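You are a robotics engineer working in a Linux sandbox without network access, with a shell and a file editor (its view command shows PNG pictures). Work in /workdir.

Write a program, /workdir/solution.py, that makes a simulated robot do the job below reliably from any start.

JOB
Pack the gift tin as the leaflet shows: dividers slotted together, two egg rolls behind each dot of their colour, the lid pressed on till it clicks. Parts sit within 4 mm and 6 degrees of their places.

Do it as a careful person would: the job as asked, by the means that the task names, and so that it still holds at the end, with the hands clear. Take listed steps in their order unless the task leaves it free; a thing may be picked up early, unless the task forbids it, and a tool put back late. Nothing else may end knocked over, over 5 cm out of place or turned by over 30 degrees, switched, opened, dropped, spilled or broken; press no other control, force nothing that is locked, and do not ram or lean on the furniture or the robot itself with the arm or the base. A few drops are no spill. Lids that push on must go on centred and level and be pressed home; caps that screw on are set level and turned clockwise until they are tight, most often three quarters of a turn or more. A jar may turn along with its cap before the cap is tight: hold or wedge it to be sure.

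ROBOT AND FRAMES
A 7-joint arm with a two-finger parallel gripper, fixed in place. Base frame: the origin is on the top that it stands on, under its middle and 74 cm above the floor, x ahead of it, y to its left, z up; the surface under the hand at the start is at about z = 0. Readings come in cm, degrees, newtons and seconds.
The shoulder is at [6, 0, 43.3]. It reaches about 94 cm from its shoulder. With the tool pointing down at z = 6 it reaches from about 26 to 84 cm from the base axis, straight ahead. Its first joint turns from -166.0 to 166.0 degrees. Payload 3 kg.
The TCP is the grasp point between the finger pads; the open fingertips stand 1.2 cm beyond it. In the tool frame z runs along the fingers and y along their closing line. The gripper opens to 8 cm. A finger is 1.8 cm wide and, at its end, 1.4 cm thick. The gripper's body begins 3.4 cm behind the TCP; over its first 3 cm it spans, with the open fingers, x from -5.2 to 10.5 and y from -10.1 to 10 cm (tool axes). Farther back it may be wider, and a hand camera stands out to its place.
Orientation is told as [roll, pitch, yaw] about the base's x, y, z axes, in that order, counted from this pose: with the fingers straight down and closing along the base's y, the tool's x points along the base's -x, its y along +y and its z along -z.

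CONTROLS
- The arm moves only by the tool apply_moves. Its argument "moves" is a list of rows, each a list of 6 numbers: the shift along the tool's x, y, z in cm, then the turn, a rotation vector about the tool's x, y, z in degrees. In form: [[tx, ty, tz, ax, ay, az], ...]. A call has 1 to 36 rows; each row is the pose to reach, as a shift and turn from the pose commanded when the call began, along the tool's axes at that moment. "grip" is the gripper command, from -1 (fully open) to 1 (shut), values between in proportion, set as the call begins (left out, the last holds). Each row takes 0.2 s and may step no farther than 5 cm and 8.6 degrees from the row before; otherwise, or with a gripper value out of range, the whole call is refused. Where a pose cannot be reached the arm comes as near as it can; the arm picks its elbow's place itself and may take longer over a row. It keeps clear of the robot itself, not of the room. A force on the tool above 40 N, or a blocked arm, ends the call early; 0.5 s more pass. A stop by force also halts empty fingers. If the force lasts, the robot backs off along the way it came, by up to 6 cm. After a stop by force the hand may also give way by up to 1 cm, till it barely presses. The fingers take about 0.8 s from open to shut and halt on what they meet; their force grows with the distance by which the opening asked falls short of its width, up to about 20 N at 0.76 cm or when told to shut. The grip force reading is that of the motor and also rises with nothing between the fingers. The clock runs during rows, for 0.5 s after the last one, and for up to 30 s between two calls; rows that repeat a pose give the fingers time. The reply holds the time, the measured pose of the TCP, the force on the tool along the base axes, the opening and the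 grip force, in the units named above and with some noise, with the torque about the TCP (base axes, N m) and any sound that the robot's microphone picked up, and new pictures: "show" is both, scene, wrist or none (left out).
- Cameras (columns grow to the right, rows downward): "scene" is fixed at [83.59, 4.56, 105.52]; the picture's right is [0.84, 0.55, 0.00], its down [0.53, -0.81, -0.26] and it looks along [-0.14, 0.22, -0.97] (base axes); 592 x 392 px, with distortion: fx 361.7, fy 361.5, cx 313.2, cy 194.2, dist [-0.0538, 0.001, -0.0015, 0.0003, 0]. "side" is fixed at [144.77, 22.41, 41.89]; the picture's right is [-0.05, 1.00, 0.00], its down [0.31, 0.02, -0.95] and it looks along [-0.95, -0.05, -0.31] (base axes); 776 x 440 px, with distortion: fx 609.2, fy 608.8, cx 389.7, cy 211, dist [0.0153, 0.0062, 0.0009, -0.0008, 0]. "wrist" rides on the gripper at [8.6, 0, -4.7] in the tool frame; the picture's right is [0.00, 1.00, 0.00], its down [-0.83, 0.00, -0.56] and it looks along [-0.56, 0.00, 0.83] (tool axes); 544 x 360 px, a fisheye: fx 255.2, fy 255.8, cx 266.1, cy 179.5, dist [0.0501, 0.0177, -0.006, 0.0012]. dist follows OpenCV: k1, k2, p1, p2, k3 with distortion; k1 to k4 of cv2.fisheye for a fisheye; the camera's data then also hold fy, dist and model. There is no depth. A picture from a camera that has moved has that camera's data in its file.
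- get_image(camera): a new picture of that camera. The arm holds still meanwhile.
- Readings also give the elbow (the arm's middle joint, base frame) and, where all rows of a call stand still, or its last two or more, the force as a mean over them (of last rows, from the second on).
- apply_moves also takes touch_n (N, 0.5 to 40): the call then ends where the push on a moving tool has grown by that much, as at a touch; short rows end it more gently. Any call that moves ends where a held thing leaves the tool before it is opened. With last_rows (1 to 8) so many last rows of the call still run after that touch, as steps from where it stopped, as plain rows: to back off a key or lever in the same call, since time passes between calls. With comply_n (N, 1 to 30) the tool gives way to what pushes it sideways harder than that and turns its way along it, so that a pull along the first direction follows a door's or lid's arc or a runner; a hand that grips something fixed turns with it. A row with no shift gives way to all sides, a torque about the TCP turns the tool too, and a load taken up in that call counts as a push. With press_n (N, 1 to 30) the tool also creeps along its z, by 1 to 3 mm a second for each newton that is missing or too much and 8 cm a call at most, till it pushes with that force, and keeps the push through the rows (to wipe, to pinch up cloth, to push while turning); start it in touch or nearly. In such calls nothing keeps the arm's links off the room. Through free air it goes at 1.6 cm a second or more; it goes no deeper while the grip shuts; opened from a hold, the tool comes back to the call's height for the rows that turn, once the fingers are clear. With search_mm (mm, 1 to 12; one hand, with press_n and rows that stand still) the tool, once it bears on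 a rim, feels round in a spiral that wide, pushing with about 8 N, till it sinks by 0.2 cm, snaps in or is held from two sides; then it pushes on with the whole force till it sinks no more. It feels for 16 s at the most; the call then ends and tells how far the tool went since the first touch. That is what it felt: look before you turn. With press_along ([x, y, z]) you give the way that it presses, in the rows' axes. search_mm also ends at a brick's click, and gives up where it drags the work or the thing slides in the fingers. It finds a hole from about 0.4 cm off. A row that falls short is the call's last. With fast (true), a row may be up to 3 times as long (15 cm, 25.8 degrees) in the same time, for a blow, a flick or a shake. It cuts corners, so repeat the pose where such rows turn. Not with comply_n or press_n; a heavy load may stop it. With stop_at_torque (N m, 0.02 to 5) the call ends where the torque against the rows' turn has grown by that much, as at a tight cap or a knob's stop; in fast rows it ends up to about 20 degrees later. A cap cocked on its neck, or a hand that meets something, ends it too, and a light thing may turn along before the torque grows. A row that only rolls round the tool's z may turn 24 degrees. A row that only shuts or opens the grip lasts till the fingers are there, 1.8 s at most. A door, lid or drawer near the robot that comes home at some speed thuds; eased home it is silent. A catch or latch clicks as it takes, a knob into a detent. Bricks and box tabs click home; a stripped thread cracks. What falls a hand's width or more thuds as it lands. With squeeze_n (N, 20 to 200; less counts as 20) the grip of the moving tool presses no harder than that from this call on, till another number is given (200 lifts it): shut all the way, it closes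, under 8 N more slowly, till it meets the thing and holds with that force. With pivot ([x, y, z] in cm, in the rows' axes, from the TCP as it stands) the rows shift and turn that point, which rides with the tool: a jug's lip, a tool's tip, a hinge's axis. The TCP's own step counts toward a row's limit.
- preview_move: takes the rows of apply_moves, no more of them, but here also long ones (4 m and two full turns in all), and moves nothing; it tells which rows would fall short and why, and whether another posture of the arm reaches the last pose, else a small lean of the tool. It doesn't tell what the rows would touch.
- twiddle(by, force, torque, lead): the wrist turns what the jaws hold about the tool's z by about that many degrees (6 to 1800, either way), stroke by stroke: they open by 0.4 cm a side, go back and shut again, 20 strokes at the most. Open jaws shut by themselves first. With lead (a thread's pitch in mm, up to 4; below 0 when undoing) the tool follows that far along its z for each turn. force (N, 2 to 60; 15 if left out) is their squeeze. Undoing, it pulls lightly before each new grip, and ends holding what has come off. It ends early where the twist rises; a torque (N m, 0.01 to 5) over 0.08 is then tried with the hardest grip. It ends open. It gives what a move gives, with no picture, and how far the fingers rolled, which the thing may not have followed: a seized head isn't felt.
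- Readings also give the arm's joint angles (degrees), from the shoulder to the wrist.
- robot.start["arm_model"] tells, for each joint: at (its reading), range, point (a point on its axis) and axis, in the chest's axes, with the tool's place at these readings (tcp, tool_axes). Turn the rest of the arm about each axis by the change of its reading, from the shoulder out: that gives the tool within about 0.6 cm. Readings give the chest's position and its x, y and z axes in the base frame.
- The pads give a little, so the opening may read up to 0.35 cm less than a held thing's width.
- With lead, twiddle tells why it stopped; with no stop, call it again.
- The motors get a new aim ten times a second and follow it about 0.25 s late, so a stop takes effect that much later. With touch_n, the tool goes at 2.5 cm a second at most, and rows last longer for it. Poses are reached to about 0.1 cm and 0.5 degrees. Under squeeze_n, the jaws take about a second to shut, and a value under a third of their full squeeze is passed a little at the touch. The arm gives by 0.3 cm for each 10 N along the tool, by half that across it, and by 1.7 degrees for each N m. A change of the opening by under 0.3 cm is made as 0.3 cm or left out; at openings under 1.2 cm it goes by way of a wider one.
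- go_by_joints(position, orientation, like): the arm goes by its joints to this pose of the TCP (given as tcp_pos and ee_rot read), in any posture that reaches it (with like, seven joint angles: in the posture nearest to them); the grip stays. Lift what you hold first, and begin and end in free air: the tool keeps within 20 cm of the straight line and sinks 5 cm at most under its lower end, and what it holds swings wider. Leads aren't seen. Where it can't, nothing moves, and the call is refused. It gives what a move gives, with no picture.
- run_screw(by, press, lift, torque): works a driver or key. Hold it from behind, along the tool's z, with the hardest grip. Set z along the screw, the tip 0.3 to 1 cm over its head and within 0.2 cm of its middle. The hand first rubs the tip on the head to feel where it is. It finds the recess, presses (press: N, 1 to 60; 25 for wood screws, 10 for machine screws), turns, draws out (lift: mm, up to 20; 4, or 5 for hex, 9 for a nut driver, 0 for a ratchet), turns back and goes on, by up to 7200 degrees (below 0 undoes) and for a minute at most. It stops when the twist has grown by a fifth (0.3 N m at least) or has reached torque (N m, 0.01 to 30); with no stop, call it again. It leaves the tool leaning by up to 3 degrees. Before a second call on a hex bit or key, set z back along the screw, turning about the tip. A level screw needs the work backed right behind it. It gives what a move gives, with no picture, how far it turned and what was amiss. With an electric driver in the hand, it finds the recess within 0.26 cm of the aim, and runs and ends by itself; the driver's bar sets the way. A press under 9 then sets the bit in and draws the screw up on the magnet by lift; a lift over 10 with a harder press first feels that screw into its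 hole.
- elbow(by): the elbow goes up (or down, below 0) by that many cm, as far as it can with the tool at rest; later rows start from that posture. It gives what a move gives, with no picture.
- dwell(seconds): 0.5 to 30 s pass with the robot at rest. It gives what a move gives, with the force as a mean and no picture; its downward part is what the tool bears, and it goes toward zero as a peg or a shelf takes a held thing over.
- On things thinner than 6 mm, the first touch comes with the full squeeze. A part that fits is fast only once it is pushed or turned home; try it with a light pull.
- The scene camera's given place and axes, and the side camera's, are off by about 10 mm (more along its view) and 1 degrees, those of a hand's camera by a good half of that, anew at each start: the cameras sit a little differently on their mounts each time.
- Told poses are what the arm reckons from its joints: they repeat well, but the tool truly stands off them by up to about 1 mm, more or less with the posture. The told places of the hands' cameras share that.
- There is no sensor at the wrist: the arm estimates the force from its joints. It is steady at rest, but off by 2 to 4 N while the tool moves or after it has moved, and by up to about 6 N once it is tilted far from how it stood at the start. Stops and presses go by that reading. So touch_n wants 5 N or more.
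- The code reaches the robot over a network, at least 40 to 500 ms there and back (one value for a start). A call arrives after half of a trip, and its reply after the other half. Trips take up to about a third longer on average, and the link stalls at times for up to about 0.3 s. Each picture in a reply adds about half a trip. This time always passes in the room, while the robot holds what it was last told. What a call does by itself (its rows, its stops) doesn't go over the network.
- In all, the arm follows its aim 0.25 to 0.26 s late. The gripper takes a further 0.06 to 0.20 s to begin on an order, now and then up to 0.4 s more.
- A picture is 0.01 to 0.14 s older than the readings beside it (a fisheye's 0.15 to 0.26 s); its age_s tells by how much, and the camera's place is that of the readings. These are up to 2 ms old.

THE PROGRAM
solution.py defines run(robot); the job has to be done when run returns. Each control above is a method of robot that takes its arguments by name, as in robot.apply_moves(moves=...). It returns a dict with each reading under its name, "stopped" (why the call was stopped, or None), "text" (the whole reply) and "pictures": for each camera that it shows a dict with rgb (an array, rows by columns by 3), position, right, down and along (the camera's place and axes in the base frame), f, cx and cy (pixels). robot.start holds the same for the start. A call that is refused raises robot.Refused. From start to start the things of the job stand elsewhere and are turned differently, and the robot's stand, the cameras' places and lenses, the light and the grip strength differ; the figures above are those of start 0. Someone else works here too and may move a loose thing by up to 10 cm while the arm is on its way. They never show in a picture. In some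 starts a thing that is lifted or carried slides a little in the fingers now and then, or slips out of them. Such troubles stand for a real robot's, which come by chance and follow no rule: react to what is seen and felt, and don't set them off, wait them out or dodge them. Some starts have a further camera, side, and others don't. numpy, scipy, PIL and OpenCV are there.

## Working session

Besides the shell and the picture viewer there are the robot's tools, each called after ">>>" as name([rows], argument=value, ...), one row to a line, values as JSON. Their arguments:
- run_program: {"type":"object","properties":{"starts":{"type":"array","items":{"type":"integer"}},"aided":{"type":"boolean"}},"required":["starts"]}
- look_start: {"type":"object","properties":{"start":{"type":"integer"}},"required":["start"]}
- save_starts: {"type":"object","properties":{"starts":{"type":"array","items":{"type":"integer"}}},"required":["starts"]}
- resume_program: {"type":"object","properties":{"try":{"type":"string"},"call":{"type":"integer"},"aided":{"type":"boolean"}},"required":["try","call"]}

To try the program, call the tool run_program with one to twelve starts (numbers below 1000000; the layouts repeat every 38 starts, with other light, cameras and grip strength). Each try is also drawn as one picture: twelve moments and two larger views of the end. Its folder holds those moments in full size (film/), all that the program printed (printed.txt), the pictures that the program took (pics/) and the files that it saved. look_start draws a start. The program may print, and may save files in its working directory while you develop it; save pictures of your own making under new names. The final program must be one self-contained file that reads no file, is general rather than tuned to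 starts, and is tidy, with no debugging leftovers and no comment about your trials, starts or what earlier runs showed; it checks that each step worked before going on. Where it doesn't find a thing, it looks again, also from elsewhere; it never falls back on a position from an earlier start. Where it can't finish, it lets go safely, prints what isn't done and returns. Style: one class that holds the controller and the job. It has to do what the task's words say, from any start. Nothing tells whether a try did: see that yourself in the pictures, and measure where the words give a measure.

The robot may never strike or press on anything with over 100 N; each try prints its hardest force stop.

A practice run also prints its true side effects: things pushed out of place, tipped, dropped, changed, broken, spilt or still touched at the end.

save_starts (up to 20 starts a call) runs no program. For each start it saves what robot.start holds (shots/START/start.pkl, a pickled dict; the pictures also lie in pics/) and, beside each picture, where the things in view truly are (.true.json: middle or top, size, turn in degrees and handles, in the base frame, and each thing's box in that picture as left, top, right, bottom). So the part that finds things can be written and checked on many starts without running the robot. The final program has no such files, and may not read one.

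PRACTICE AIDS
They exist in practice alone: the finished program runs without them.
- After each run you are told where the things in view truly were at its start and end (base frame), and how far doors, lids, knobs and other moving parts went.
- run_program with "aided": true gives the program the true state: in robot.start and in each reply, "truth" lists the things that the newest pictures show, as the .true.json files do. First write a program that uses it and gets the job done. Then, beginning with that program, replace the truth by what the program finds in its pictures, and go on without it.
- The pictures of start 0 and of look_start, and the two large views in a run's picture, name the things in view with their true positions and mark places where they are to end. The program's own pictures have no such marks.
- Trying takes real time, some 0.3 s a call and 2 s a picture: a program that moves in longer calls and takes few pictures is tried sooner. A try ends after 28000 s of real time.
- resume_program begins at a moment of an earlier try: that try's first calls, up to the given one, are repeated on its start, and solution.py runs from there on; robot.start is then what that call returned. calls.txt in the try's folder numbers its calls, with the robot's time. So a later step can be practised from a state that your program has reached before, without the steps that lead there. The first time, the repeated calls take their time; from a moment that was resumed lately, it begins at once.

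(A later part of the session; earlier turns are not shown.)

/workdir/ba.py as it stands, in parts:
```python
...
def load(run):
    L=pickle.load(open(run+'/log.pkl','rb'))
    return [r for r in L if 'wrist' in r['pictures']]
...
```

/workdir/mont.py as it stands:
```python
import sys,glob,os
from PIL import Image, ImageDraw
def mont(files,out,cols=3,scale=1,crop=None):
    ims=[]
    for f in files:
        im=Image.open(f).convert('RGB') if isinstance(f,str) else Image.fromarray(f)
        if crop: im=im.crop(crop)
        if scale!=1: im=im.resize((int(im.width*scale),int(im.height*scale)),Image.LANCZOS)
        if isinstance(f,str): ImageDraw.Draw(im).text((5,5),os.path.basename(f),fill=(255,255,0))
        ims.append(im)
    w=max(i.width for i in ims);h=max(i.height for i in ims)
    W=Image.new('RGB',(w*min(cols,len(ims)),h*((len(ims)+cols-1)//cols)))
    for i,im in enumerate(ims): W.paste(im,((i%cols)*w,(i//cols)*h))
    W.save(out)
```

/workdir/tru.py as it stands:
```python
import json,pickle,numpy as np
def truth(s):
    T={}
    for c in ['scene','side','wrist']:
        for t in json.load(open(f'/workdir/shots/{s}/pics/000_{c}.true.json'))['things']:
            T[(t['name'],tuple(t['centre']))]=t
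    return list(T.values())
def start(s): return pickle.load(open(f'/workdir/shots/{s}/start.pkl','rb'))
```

View /workdir/v/a.png

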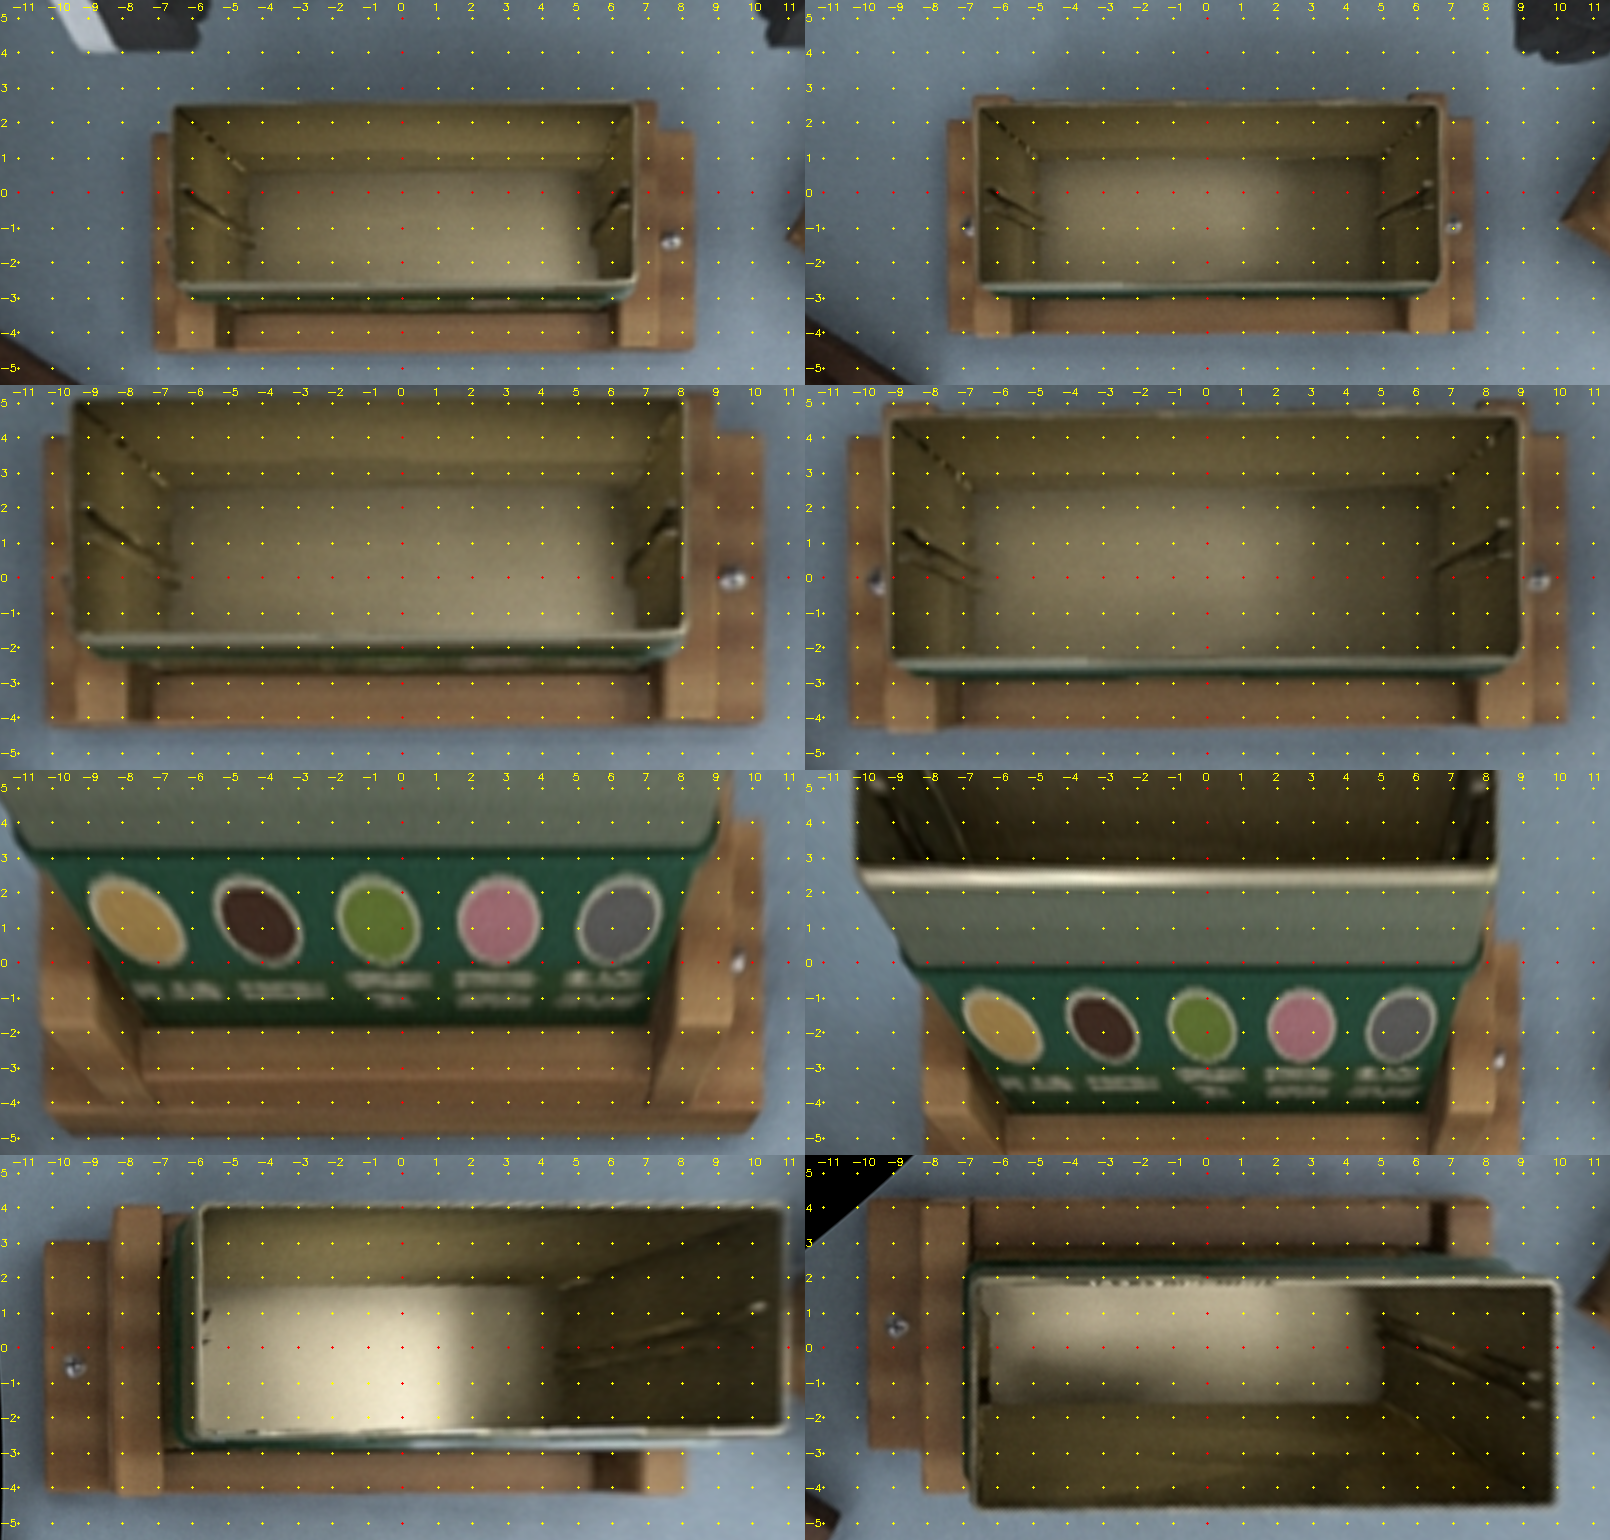

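```bash
cd /workdir; cat > dev/p1_vision.py <<'E'
import itertools

import cv2
import numpy as np
from scipy.optimize import least_squares, linear_sum_assignment
from scipy.spatial.transform import Rotation

# Lengths are in cm, angles in degrees; a pose is a 4 x 4 matrix.

# ---------------------------------------------------------------- poses


def pose(shift=(0, 0, 0), turn=(0, 0, 0)):
    """The pose with this shift and this rotation vector."""
    T = np.eye(4)
    T[:3, :3] = Rotation.from_rotvec(np.array(turn, float), degrees=True).as_matrix()
    T[:3, 3] = shift
    return T


def flat(x, y, yaw, z=0.0):
    return pose((x, y, z), (0, 0, yaw))


def six(T):
    """Shift and rotation vector of a pose."""
    return np.r_[T[:3, 3], Rotation.from_matrix(T[:3, :3]).as_rotvec(degrees=True)]


def carry(T, points):
    return np.asarray(points, float) @ T[:3, :3].T + T[:3, 3]


def heading(T):
    return np.degrees(np.arctan2(T[1, 0], T[0, 0]))


def unit(v):
    return v / (np.linalg.norm(v, axis=-1, keepdims=True) + 1e-12)


def frame(x, y, z, origin):
    """The pose whose axes are nearest to these three."""
    u, _, v = np.linalg.svd(np.array([x, y, z], float).T)
    T = pose(origin)
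    T[:3, :3] = u @ v
    return T


inv = np.linalg.inv

# ---------------------------------------------------------------- what things look like

TABLE = (135, 160, 182)
WOOD, WOOD_SIDE = (138, 100, 62), (105, 75, 48)
WALNUT, WALNUT_SIDE = (66, 43, 35), (45, 30, 25)
CARD, CARD_EDGE = (145, 143, 135), (185, 185, 180)
GREEN, GREEN_SIDE = (38, 82, 52), (28, 60, 44)
GOLD, GOLD_DARK, SHINE = (135, 124, 88), (80, 70, 38), (150, 150, 130)
NECK, PAPER = (100, 112, 98), (172, 175, 175)
UNKNOWN = (np.nan,) * 3
FLAVOURS = {"plain": (160, 120, 58), "cocoa": (62, 38, 30), "green tea": (88, 112, 42),
            "strawberry": (158, 96, 110), "black sesame": (74, 72, 74)}

MOUNT = frame((0, 1, 0), (-0.8269, 0, -0.5624), (-0.5624, 0, 0.8269), (8.58, 0, -4.72))
RIM, FLOOR, PITCH = 7.7, 1.5, 2.64
CARD_HEIGHT, ROLL_HEIGHT, LID_HEIGHT = 7.7, 8.5, 4.3
RACK_SLOTS = [flat(0, 8.5, 0, 1.2)] + [flat(x, 0, 90, 1.2) for x in (-6.3, -2.1, 2.1, 6.3)]
TIN_SLOTS = [flat(0, 0, 0, FLOOR)] + [flat(k * PITCH, 0, 90, FLOOR) for k in (-1.5, -0.5, 0.5, 1.5)]
HOLES = [flat(4.6 * k, y, 0, 0.8) for y in (-2.7, 2.7) for k in range(-2, 3)]
CELLS = [flat(2.63 * k, y, 0, FLOOR) for k in range(-2, 3) for y in (1.3, -1.3)]
DOTS = [(k * PITCH, -2.72, 4.9) for k in range(-2, 3)]
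D = dict(bx=10.25,by=4.15,bz=1.2,e0=6.85,e1=8.15,ey=4.15,ez=4.0,rz=2.4,r0=2.85,ry=4.15,tx=6.72,ty=2.7,ix=6.57,iy=2.55,nz=6.3,dz=4.9,dr=0.9,dp=2.64,
         kx=8.0,ky0=-3.45,ky1=10.3,kz=1.2,cz=3.4,cw=1.0,cs=2.3,cl=5.2,sw=2.45,lw=6.5,ch=0.4,
         ox=11.8,oy=5.3,oz=4.0,px=11.8,py=5.3,pz=0.8,rr=1.0,ri=0.5,
         lx=7.0,ly=2.95,lc=0.3,gx=6.15,gy=2.17,gw=0.06,
         fx=20.5,fl=30.7,fa=30.0,fz=0.0)


def solid(outline, sweep, cap, side=None):
    """A convex outline swept along a vector: its faces, their colours and its edges."""
    a, sweep = np.array(outline, float), np.array(sweep, float)
    b = np.roll(a, -1, 0)
    middle = a.mean(0) + sweep / 2
    lid = np.cross(a[1] - a[0], a[2] - a[1])
    normals = unit(np.vstack([np.cross(b - a, sweep), lid, lid]))
    on = np.vstack([a, a[0], a[0] + sweep])
    normals *= np.sign(((on - middle) * normals).sum(1))[:, None]
    return dict(normals=normals, offsets=(on * normals).sum(1), middle=middle,
                radius=np.linalg.norm(np.vstack([a, a + sweep]) - middle, axis=1).max(),
                colours=np.array([side or cap] * len(a) + [cap] * 2, float),
                edges=np.stack([np.vstack([a, a + sweep, a]), np.vstack([b, b + sweep, a + sweep])], 1))


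def box(x, y, z, top, side=None, corner=0.0):
    """An upright box; a single number for x or y stands for that much to either side."""
    (x0, x1), (y0, y1) = [sorted(v) if np.ndim(v) else (-v, v) for v in (x, y)]
    c = corner
    ring = [(x0 + c, y0), (x1 - c, y0), (x1, y0 + c), (x1, y1 - c),
            (x1 - c, y1), (x0 + c, y1), (x0, y1 - c), (x0, y0 + c)][::1 if c else 2]
    return solid([(u, v, z[0]) for u, v in ring], (0, 0, z[1] - z[0]), top, side)


def disc(middle, radius, sweep, cap, side=None):
    """A cylinder along y or z."""
    t = np.arange(14) * np.pi / 7
    across = (0, 0, 1) if sweep[1] else (0, 1, 0)
    return solid(middle + 1.017 * radius * (np.outer(np.cos(t), (1, 0, 0)) + np.outer(np.sin(t), across)),
                 sweep, cap, side)


def placed(T, solids):
    out = []
    for s in solids:
        normals = s["normals"] @ T[:3, :3].T
        out.append(dict(s, normals=normals, offsets=s["offsets"] + normals @ T[:3, 3],
                        middle=carry(T, s["middle"]), edges=carry(T, s["edges"])))
    return out


def card_model(half):
    c, h = D['ch'], CARD_HEIGHT
    ring = [(c - half, 0), (half - c, 0), (half, c), (half, h), (-half, h), (-half, c)]
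    return [solid([(x, -0.1, z) for x, z in ring], (0, 0.2, 0), CARD, CARD_EDGE)]


def roll_model(colour=(95, 80, 60)):
    dark = tuple(0.3 * np.array(colour))
    return [disc((0, 0, 0), D['rr'], (0, 0, ROLL_HEIGHT), colour, tuple(0.8 * np.array(colour))),
            disc((0, 0, ROLL_HEIGHT), D['ri'], (0, 0, 0.01), dark)]


def lid_model():
    top = (LID_HEIGHT, LID_HEIGHT + 0.01)
    gx,gy,gw=D['gx'],D['gy'],D['gw']
    parts = [box(D['lx'], D['ly'], (0, LID_HEIGHT), GREEN, GREEN_SIDE, corner=D['lc'])]
    for s in (-1, 1):
        parts += [box(gx-0.2, (s * (gy-gw), s * (gy+gw)), top, GOLD), box((s * (gx-gw), s * (gx+gw)), gy-0.2, top, GOLD)]
    return parts


def tin_model(dots=None):
    parts = [box(D['bx'], D['by'], (0, D['bz']), WOOD, WOOD_SIDE), box(D['ix'], D['iy'], (1.2, FLOOR), GOLD)]
    for s in (-1, 1):
        parts += [box((s * D['e0'], s * D['e1']), D['ey'], (1.2, D['ez']), WOOD, WOOD_SIDE),
                  box(D['e0'], (s * D['r0'], s * D['ry']), (1.2, D['rz']), WOOD, WOOD_SIDE)]
        for x, y, z, colour in ((D['tx'], (s * (D['iy']+.02), s * D['ty']), (1.2, D['nz']), GREEN_SIDE), (D['tx'], (s * (D['iy']+.02), s * D['ty']), (D['nz'], RIM), NECK),
                                ((s * (D['ix']+.02), s * D['tx']), D['ty'], (1.2, D['nz']), GREEN_SIDE), ((s * (D['ix']+.02), s * D['tx']), D['ty'], (D['nz'], RIM), NECK),
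                                (D['ix'], (s * D['iy'], s * (D['iy']+.02)), (FLOOR, RIM), GOLD_DARK), ((s * D['ix'], s * (D['ix']+.02)), D['iy'], (FLOOR, RIM), GOLD_DARK)):
            parts.append(box(x, y, z, SHINE, colour))
    for k, flavour in enumerate(dots or []):
        middle=np.array([(k-2)*D['dp'],-D['ty'],D['dz']])
        parts += [disc(middle, D['dr'], (0, -0.01, 0), SHINE), disc(middle, D['dr']-0.12, (0, -0.02, 0), FLAVOURS[flavour])]
    return parts


def rack_model():
    parts = [box(D['kx'], (D['ky0'], D['ky1']), (0, D['kz']), WALNUT, WALNUT_SIDE)]
    for k, slot in enumerate(RACK_SLOTS):
        parts += placed(slot, [box(D['cs'] if k else D['cl'], D['cw'], (0, D['cz']-1.2), WALNUT, WALNUT_SIDE)])
    return parts


def block_model():
    return [box(D['px'], D['py'], (0, D['pz']), WOOD, WOOD_SIDE), box(D['ox'], D['oy'], (D['pz'], D['oz']), WOOD, WOOD_SIDE)]


def leaflet_model():
    """The printed face, in a frame at the middle of its foot; it leans back toward +y."""
    lean = pose((0,0,D['fz']),turn=(90 - D['fa'], 0, 0))
    return placed(lean, [box(D['fx'], (0, D['fl']), (-0.1, 0), PAPER)])


def cast(solids, eye, rays):
    """Colour and distance of what each unit ray from the eye meets first."""
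    depth = np.full(len(rays), np.inf)
    colour = np.tile(np.array(TABLE, float), (len(rays), 1))
    for s in solids:
        to = s["middle"] - eye
        spare = to @ to - s["radius"] ** 2
        near = np.flatnonzero(rays @ to > (np.sqrt(spare) if spare > 0 else -np.inf))
        slope = s["normals"] @ rays[near].T + 1e-12
        reach = (s["offsets"] - s["normals"] @ eye)[:, None] / slope
        enter = np.where(slope < 0, reach, -np.inf)
        first = enter.max(0)
        hit = (first > 0) & (first < depth[near]) & (first < np.where(slope > 0, reach, np.inf).min(0))
        depth[near[hit]] = first[hit]
        colour[near[hit]] = s["colours"][enter[:, hit].argmax(0)]
    return colour, depth


# ---------------------------------------------------------------- pictures

OPPONENT = np.array([[0.3, 0.3, 0.3], [0.71, 0, -0.71], [-0.41, 0.82, -0.41]]).T


def project(view, points, camera=None):
    """Pixels of points of the base frame; far outside the picture for those behind the lens."""
    T = view["camera"] if camera is None else camera
    x, y, z = np.moveaxis((points - T[:3, 3]) @ T[:3, :3], -1, 0)
    k = view["dist"]
    r = np.hypot(x, y) + 1e-9
    angle = np.arctan2(r, z)
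    if view["model"] == "fisheye":
        s = angle * np.polyval([k[3], k[2], k[1], k[0], 1], angle ** 2) / r
        u, v = x * s, y * s
    else:
        a, b = x / np.maximum(z, r / 2), y / np.maximum(z, r / 2)
        r2 = a * a + b * b
        s = np.polyval([k[4], k[1], k[0], 1], r2)
        u, v = a * s + 2 * k[2] * a * b + k[3] * (r2 + 2 * a * a), b * s + k[2] * (r2 + 2 * b * b) + 2 * k[3] * a * b
    pixels = np.stack([view["f"] * u + view["cx"], view["fy"] * v + view["cy"]], -1)
    return np.where((angle < (1.12 if view["model"] == "fisheye" else 1.0))[..., None], pixels, -1e4)


def sample(view, pixels):
    """Colours at an array of rows of pixels; NaN outside the picture."""
    return cv2.remap(view["rgb"], pixels.astype(np.float32), None, cv2.INTER_LINEAR,
                     borderMode=cv2.BORDER_CONSTANT, borderValue=UNKNOWN)


def tones(rgb):
    """Brightness, warmth and greenness, in a form on which the strength of the light has little effect."""
    return (np.log(rgb + 12.0) @ (OPPONENT * (0.7, 1.0, 1.5))).astype(np.float32)


def search(view, solids, middle, span, yaws, cell=0.5, z=3.0):
    """The likeliest pose of a thing within span of middle, and its likeness (1 at best)."""
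    eye = view["camera"][:3, 3]
    centre = np.array([middle[0], middle[1], z])
    corners = np.vstack([s["edges"][:, 0] for s in solids])
    best = (-1.0, flat(*middle, 0))
    shadows = []
    for yaw in yaws:
        p = carry(flat(*middle, yaw), corners)
        shadows.append((eye + (p - eye) * ((z - eye[2]) / np.minimum(p[:, 2:] - eye[2], -3)) - centre)[:, :2])
    half = int(min(np.abs(shadows).max(), 45) / cell + 5)
    slide = int(span / cell + 1)

    def grid(n):
        u, v = np.meshgrid(np.arange(-n, n + 1) * cell, np.arange(-n, n + 1) * cell)
        return centre + np.stack([u, v, 0 * u], -1)

    seen = tones(sample(view, project(view, grid(half + slide))))
    known = np.isfinite(seen[..., 0]).astype(np.float32)
    if known[half:-half, half:-half].mean() < 0.05:
        return best
    seen = cv2.GaussianBlur(np.nan_to_num(seen - np.nanmean(seen, (0, 1))), (0, 0), 0.8) * known[..., None]
    layers = [known, (seen ** 2).sum(2)] + list(cv2.split(seen))
    rays = unit(grid(half) - eye)
    for yaw, shadow in zip(yaws, shadows):
        mask = np.zeros(rays.shape[:2], np.uint8)
        cv2.fillConvexPoly(mask, cv2.convexHull(np.rint(shadow / cell + half).astype(np.int32)), 1)
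        mask = cv2.dilate(mask, cv2.getStructuringElement(cv2.MORPH_ELLIPSE, (7, 7))) > 0
        back = inv(flat(*middle, yaw))
        drawn = np.tile(np.array(TABLE, float), mask.shape + (1,))
        drawn[mask] = cast(solids, carry(back, eye), rays[mask] @ back[:3, :3].T)[0]
        drawn = cv2.GaussianBlur(tones(drawn), (0, 0), 0.8)
        drawn = (drawn - drawn[mask].mean(0)) * mask[..., None]
        count, power, *sums = [cv2.matchTemplate(a, mask.astype(np.float32), cv2.TM_CCORR) for a in layers]
        spread = np.maximum(power - sum(a * a for a in sums) / np.maximum(count, 1), 0)
        likeness = 2 * cv2.matchTemplate(seen, drawn, cv2.TM_CCORR) / (spread + (drawn ** 2).sum())
        row, column = np.unravel_index(likeness.argmax(), likeness.shape)
        if likeness[row, column] > best[0]:
            best = (float(likeness[row, column]),
                    flat(middle[0] + (column - slide) * cell, middle[1] + (row - slide) * cell, yaw))
    return best


def match_edges(view, solids, T, reach, others=()):
    """Points on a thing's visible edges, where the picture shows them and the edges' normals there."""
    eye, f = view["camera"][:3, 3], view["f"]
    edges = np.vstack([s["edges"] for s in solids])
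    along = edges[:, 1] - edges[:, 0]
    far = np.linalg.norm(carry(T, edges.mean(1)) - eye, axis=1)
    counts = np.ceil(np.linalg.norm(along, axis=1) / far * f / 5 - 0.2).astype(int)
    which = np.repeat(np.arange(len(edges)), counts)
    share = (np.arange(len(which)) - np.repeat(np.cumsum(counts) - counts, counts) + 0.5) / counts[which]
    points = edges[which, 0] + along[which] * share[:, None]
    sight = carry(T, points) - eye
    scene = placed(T, solids) + list(others)
    clear = cast(scene, eye, unit(sight))[1] > np.linalg.norm(sight, axis=1) - 0.05
    which,share=which[clear],share[clear]
    points, sight, tangent = points[clear], unit(sight[clear]), along[which] @ T[:3, :3].T
    across = unit(np.cross(sight, tangent)) / f
    tangent = unit(np.cross(across, sight)) / f

    steps = np.arange(-2.75, 3, 0.5)
    rays = unit(sight[:, None] + across[:, None] * steps[:, None])
    drawn = cast(scene, eye, rays.reshape(-1, 3))[0].reshape(len(points), len(steps), 3) @ OPPONENT
    drawn = np.diff(drawn, axis=1)
    useful = np.linalg.norm(drawn[:, len(steps) // 2 - 1], axis=1) > 12
    useful &= np.isfinite(drawn).all((1, 2))
    if not useful.any():
        return np.zeros((0, 3)), np.zeros((0, 2)), np.zeros((0, 2)), np.zeros(0), which[useful], share[useful]
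    which,share=which[useful],share[useful]
    points, sight, across, tangent, drawn = [a[useful] for a in (points, sight, across, tangent, drawn)]
    offsets = np.arange(len(steps) + 3) - (len(steps) + 2) / 2
    drawn = np.einsum("ij,njc->nic", np.exp(-0.5 * ((offsets[:, None] - offsets[2:-2]) / 1.6) ** 2), drawn)

    slide = int(2 * reach) + 1
    steps = (np.arange(len(offsets) + 2 * slide + 1) - len(offsets) / 2 - slide) / 2
    line = eye + sight[:, None] + across[:, None] * steps[:, None]
    seen = sum(sample(view, project(view, line + k * tangent[:, None])) for k in (-1.5, 0, 1.5)) / 3
    inside = np.isfinite(seen).all((1, 2))
    seen = np.lib.stride_tricks.sliding_window_view(np.diff(np.nan_to_num(seen) @ OPPONENT, axis=1), len(offsets), 1)
    product = np.einsum("nsci,nic->ns", seen, unit(drawn.reshape(len(drawn), -1)).reshape(drawn.shape))
    likeness = product / (np.sqrt((seen ** 2).sum((2, 3))) + 2.5)
    shifts = np.arange(-slide, slide + 1) / 2
    peak = (product[:, 1:-1] >= product[:, :-2]) & (product[:, 1:-1] >= product[:, 2:])
    merit = peak * (likeness * np.exp(-0.25 * (shifts / reach) ** 2))[:, 1:-1]
    k, n = merit.argmax(1) + 1, np.arange(len(points))
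    a, b, c = product[n, k - 1], product[n, k], product[n, k + 1]
    shift = shifts[k] + 0.5 * np.clip((a - c) / (2 * (a - 2 * b + c) - 1e-9), -0.5, 0.5)
    weight = np.clip((likeness[n, k] - 0.4) / 0.35, 0, 1) * (merit.max(1) > 0)
    pixels = project(view, eye + sight + across * shift[:, None])
    normals = project(view, eye + sight + tangent) - project(view, eye + sight)
    normals = unit(normals[:, ::-1] * (1, -1))
    return points[inside], pixels[inside], normals[inside], weight[inside], which[inside], share[inside]


def misses(view, match, T, camera=None):
    points, pixels, normals = match[:3]
    return ((project(view, carry(T, points), camera) - pixels) * normals).sum(1)


def solve(residuals, weight, doubt, x, scale):
    """Robust least squares; doubt is how far each unknown may be expected to lie from zero."""
    x = np.array(x, float)
    for _ in range(6):
        r = residuals(x)
        J = np.stack([(residuals(x + 1e-3 * e) - r) / 1e-3 for e in np.eye(len(x))], 1)
        w = 0.25 * weight / (1 + (r / scale) ** 2) ** 2
        x -= np.linalg.solve(J.T @ (J * w[:, None]) + np.diag(1 / doubt ** 2), J.T @ (r * w) + x / doubt ** 2)
    return x


def fit(view, solids, guess, doubt, reaches=(6, 3, 1.5), others=()):
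    """The pose near guess that lays a thing's edges on the picture's, and the share of them that agree."""
    x, doubt = np.zeros(6), np.array(doubt, float)
    for reach in reaches:
        match = match_edges(view, solids, guess @ pose(x[:3], x[3:]), reach, others)
        if len(match[0]) < 12:
            return guess, 0.0, match
        x = solve(lambda v: misses(view, match, guess @ pose(v[:3], v[3:])), match[3], doubt, x, reach * 0.6)
    T = guess @ pose(x[:3], x[3:])
    return T, float(np.mean((match[3] > 0.3) & (np.abs(misses(view, match, T)) < 1.0))), match
E
cat > dev/util.py <<'E'
import sys,pickle,time
sys.path[:0]=['/workdir','/workdir/dev']
from p1_vision import *
from mont import mont
from tru import truth,start
np.set_printoptions(precision=2,suppress=True,linewidth=200)
def mkview(p,h=None):
    v=dict(p); v['rgb']=np.asarray(p['rgb'],np.float32); v['told']=frame(p['right'],p['down'],p['along'],p['position'])
    v['camera']=v['told'] if h is None else v['told']@pose(h[:3],h[3:]); return v
def logs(run,cam='wrist'):
    return [r for r in pickle.load(open('/workdir/runs/'+run+'/log.pkl','rb')) if cam in r['pictures']]
H0=np.array([0.025,-0.62,-0.62,0.46,0.30,0.05])
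def draw(view,match,T,s=3,pad=15):
    im=cv2.resize(np.clip(view['rgb']*1.2,0,255).astype(np.uint8),None,fx=s,fy=s,interpolation=cv2.INTER_CUBIC)
    uv=project(view,carry(T,match[0])); m=misses(view,match,T)
    for (u,v),w,e in zip(uv,match[3],m):
        c=(0,0,255) if w<0.3 else (0,255,0) if abs(e)<0.5 else (255,255,0) if abs(e)<1 else (255,0,0)
        cv2.circle(im,(int((u+.5)*s*16-8),int((v+.5)*s*16-8)),16,c,-1,cv2.LINE_AA,4)
    if not len(uv): return im
    a=np.maximum(uv.min(0)-pad,0).astype(int)*s;b=(uv.max(0)+pad).astype(int)*s
    return im[a[1]:b[1],a[0]:b[0]]
def full_rack(): return rack_model()+[s for k,T in enumerate(RACK_SLOTS) for s in placed(T,card_model(D['sw'] if k else D['lw']))]
ARR=['green tea','plain','strawberry','black sesame','cocoa','cocoa','black sesame','plain','green tea','strawberry']
def full_block(col=True): return block_model()+[s for f,T in zip(ARR,HOLES) for s in placed(T,roll_model(FLAVOURS[f]) if col else roll_model())]
def true_poses(s):
    T=truth(s); L=[t for t in T if t['name']=='long divider']; S=np.array([t['centre'] for t in T if t['name']=='short divider']); out={}
    def reg(A,B):
        a,b=A.mean(0),B.mean(0); M=(A-a).T@(B-b); y=np.degrees(np.arctan2(M[0,1]-M[1,0],M[0,0]+M[1,1])); R=flat(0,0,y)[:2,:2]; t=b-R@a
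        return flat(t[0],t[1],y),np.abs((A@R.T+t)-B).max()
    if L:
        for f in (0,180):
            R=flat(*L[0]['centre'][:2],L[0]['yaw']+f)@flat(0,-8.5,0)
            if len(S) and np.abs(carry(inv(R),S)[:,1]).max()<1: out['rack']=R
    l=[t for t in T if 'lid' in t['name']]
    if l: out['lid']=flat(*l[0]['centre'][:2],l[0]['yaw'])
    R=[t for t in T if 'roll' in t['name']]
    if len(R)==10:
        c=np.mean([t['centre'] for t in R],0); p=[np.array(t['centre'][:2]) for t in R]
        y=np.degrees(np.arctan2(*np.linalg.svd(np.array(p)-c[:2])[2][0][::-1]))
        for f in (0,180):
            B=flat(c[0],c[1],y+f)
            if all(ARR[np.argmin([np.linalg.norm((B@h)[:2,3]-q) for h in HOLES])] in t['name'] for q,t in zip(p,R)): out['block']=B
    return out
E
cat > dev/t1.py <<'E'
from util import *
L=logs('004_start0'); V=[mkview(r['pictures']['wrist'],H0) for r in L]
tp=true_poses(0); print({k:six(v) for k,v in tp.items()})
ims=[]
for name,M,G,idx in (('tin',tin_model(list(FLAVOURS)),flat(52.97,26.96,-.2),range(0,10)),('rack',full_rack(),tp['rack'],range(11,16)),('lid',lid_model(),tp['lid'],range(16,19)),('block',full_block(),tp['block'],range(19,22))):
    for i in idx:
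        t=time.time(); c,S=search(V[i],M,G[:2,3]+[1.3,-2.2],5,np.arange(0,360,10)); t1=time.time()
        T,q,m=fit(V[i],M,S,[2,2,.1,.2,.2,10])
        print(name,i,'%.2f'%c,six(inv(G)@S),six(inv(G)@T),'%.2f'%q,len(m[0]),'%.2f %.2f'%(t1-t,time.time()-t1))
        ims.append(draw(V[i],m,T,2))
mont(ims[:10],'v/a.png',4); mont(ims[10:],'v/b.png',4)
E
python dev/t1.py
```

```text
{'rack': array([ 29.17,  15.57,   0.  ,   0.  ,   0.  , -33.  ]), 'lid': array([25.5, 36. ,  0. ,  0. ,  0. ,  0. ]), 'block': array([ 80.07,  24.82,   0.  ,   0.  ,   0.  , -33.5 ])}
tin 0 0.82 [-0.2  0.3  0.   0.   0.   0.2] [-0.   -0.07 -0.04  0.02  0.02  0.22] 0.58 798 0.25 0.13
tin 1 0.72 [-0.2  0.3  0.   0.   0.   0.2] [-0.06 -0.07 -0.02 -0.01  0.14  0.12] 0.47 915 0.27 0.13
tin 2 0.85 [-0.2  0.3  0.   0.   0.   0.2] [-0.01 -0.06  0.02  0.07  0.07  0.22] 0.87 1057 0.20 0.10
tin 3 0.86 [-0.2  0.3  0.   0.   0.   0.2] [ 0.02 -0.09  0.03 -0.04 -0.03  0.21] 0.88 965 0.22 0.09
tin 4 0.77 [-0.2  0.3  0.   0.   0.   0.2] [ 0.01 -0.15  0.03 -0.1  -0.02  0.25] 0.84 1036 0.25 0.09
tin 5 0.84 [-0.2  0.3  0.   0.   0.   0.2] [ 0.08 -0.08  0.03  0.03 -0.08 -0.03] 0.85 1072 0.21 0.09
tin 6 0.85 [-0.2  0.3  0.   0.   0.   0.2] [ 0.01 -0.07 -0.01 -0.2  -0.03  0.2 ] 0.68 930 0.18 0.08
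tin 7 0.88 [ 0.3 -0.2  0.   0.   0.   0.2] [ 0.02 -0.09  0.01 -0.12  0.06  0.21] 0.87 815 0.17 0.08
tin 8 0.80 [  -0.2    0.3    0.    -0.    -0.  -179.8] [   0.03   -0.02   -0.08   -0.18   -0.04 -179.87] 0.47 1018 0.19 0.10
tin 9 0.83 [  -0.2    0.3    0.    -0.    -0.  -179.8] [   0.     -0.02   -0.08   -0.07   -0.04 -179.71] 0.56 902 0.18 0.08
rack 11 0.82 [-0.75 -0.13  0.    0.    0.   -7.  ] [-0.12  0.11  0.01 -0.02  0.   -0.45] 0.62 712 0.24 0.05
rack 12 0.89 [-0.33  0.14  0.    0.    0.    3.  ] [-0.13  0.1  -0.01 -0.04  0.01 -0.47] 0.61 558 0.21 0.06
rack 13 0.88 [-0.33  0.14  0.    0.    0.    3.  ] [-0.1   0.07 -0.01 -0.02  0.03 -0.3 ] 0.66 494 0.24 0.04
rack 14 0.82 [-0.75 -0.13  0.    0.    0.   -7.  ] [-0.11  0.12 -0.   -0.03 -0.04 -0.43] 0.71 629 0.20 0.05
rack 15 0.84 [-0.33  0.14  0.    0.    0.    3.  ] [-0.15  0.1   0.01  0.03  0.04 -0.67] 0.66 644 0.21 0.05
lid 16 0.80 [-0.2  0.3  0.   0.   0.   0. ] [ 0.01  0.21 -0.11 -0.17  0.    0.04] 0.82 478 0.13 0.03
lid 17 0.74 [-0.2  0.3  0.   0.   0.   0. ] [-0.02  0.2  -0.11 -0.1   0.05  0.07] 0.81 483 0.13 0.04
lid 18 0.75 [-0.2  0.3  0.   0.   0.   0. ] [ 0.    0.17 -0.12 -0.05 -0.01  0.17] 0.81 436 0.14 0.04
block 19 0.85 [-0.75 -0.14  0.    0.    0.    3.5 ] [-0.11  0.11 -0.02  0.03  0.04  0.04] 0.57 839 0.28 0.09
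block 20 0.86 [-0.75 -0.14  0.    0.    0.    3.5 ] [-0.07  0.1  -0.05  0.01  0.01 -0.09] 0.64 855 0.29 0.09
block 21 0.82 [-1.03  0.28  0.    0.    0.    3.5 ] [-0.23  0.11  0.04  0.03  0.04  0.03] 0.50 896 0.28 0.09
```

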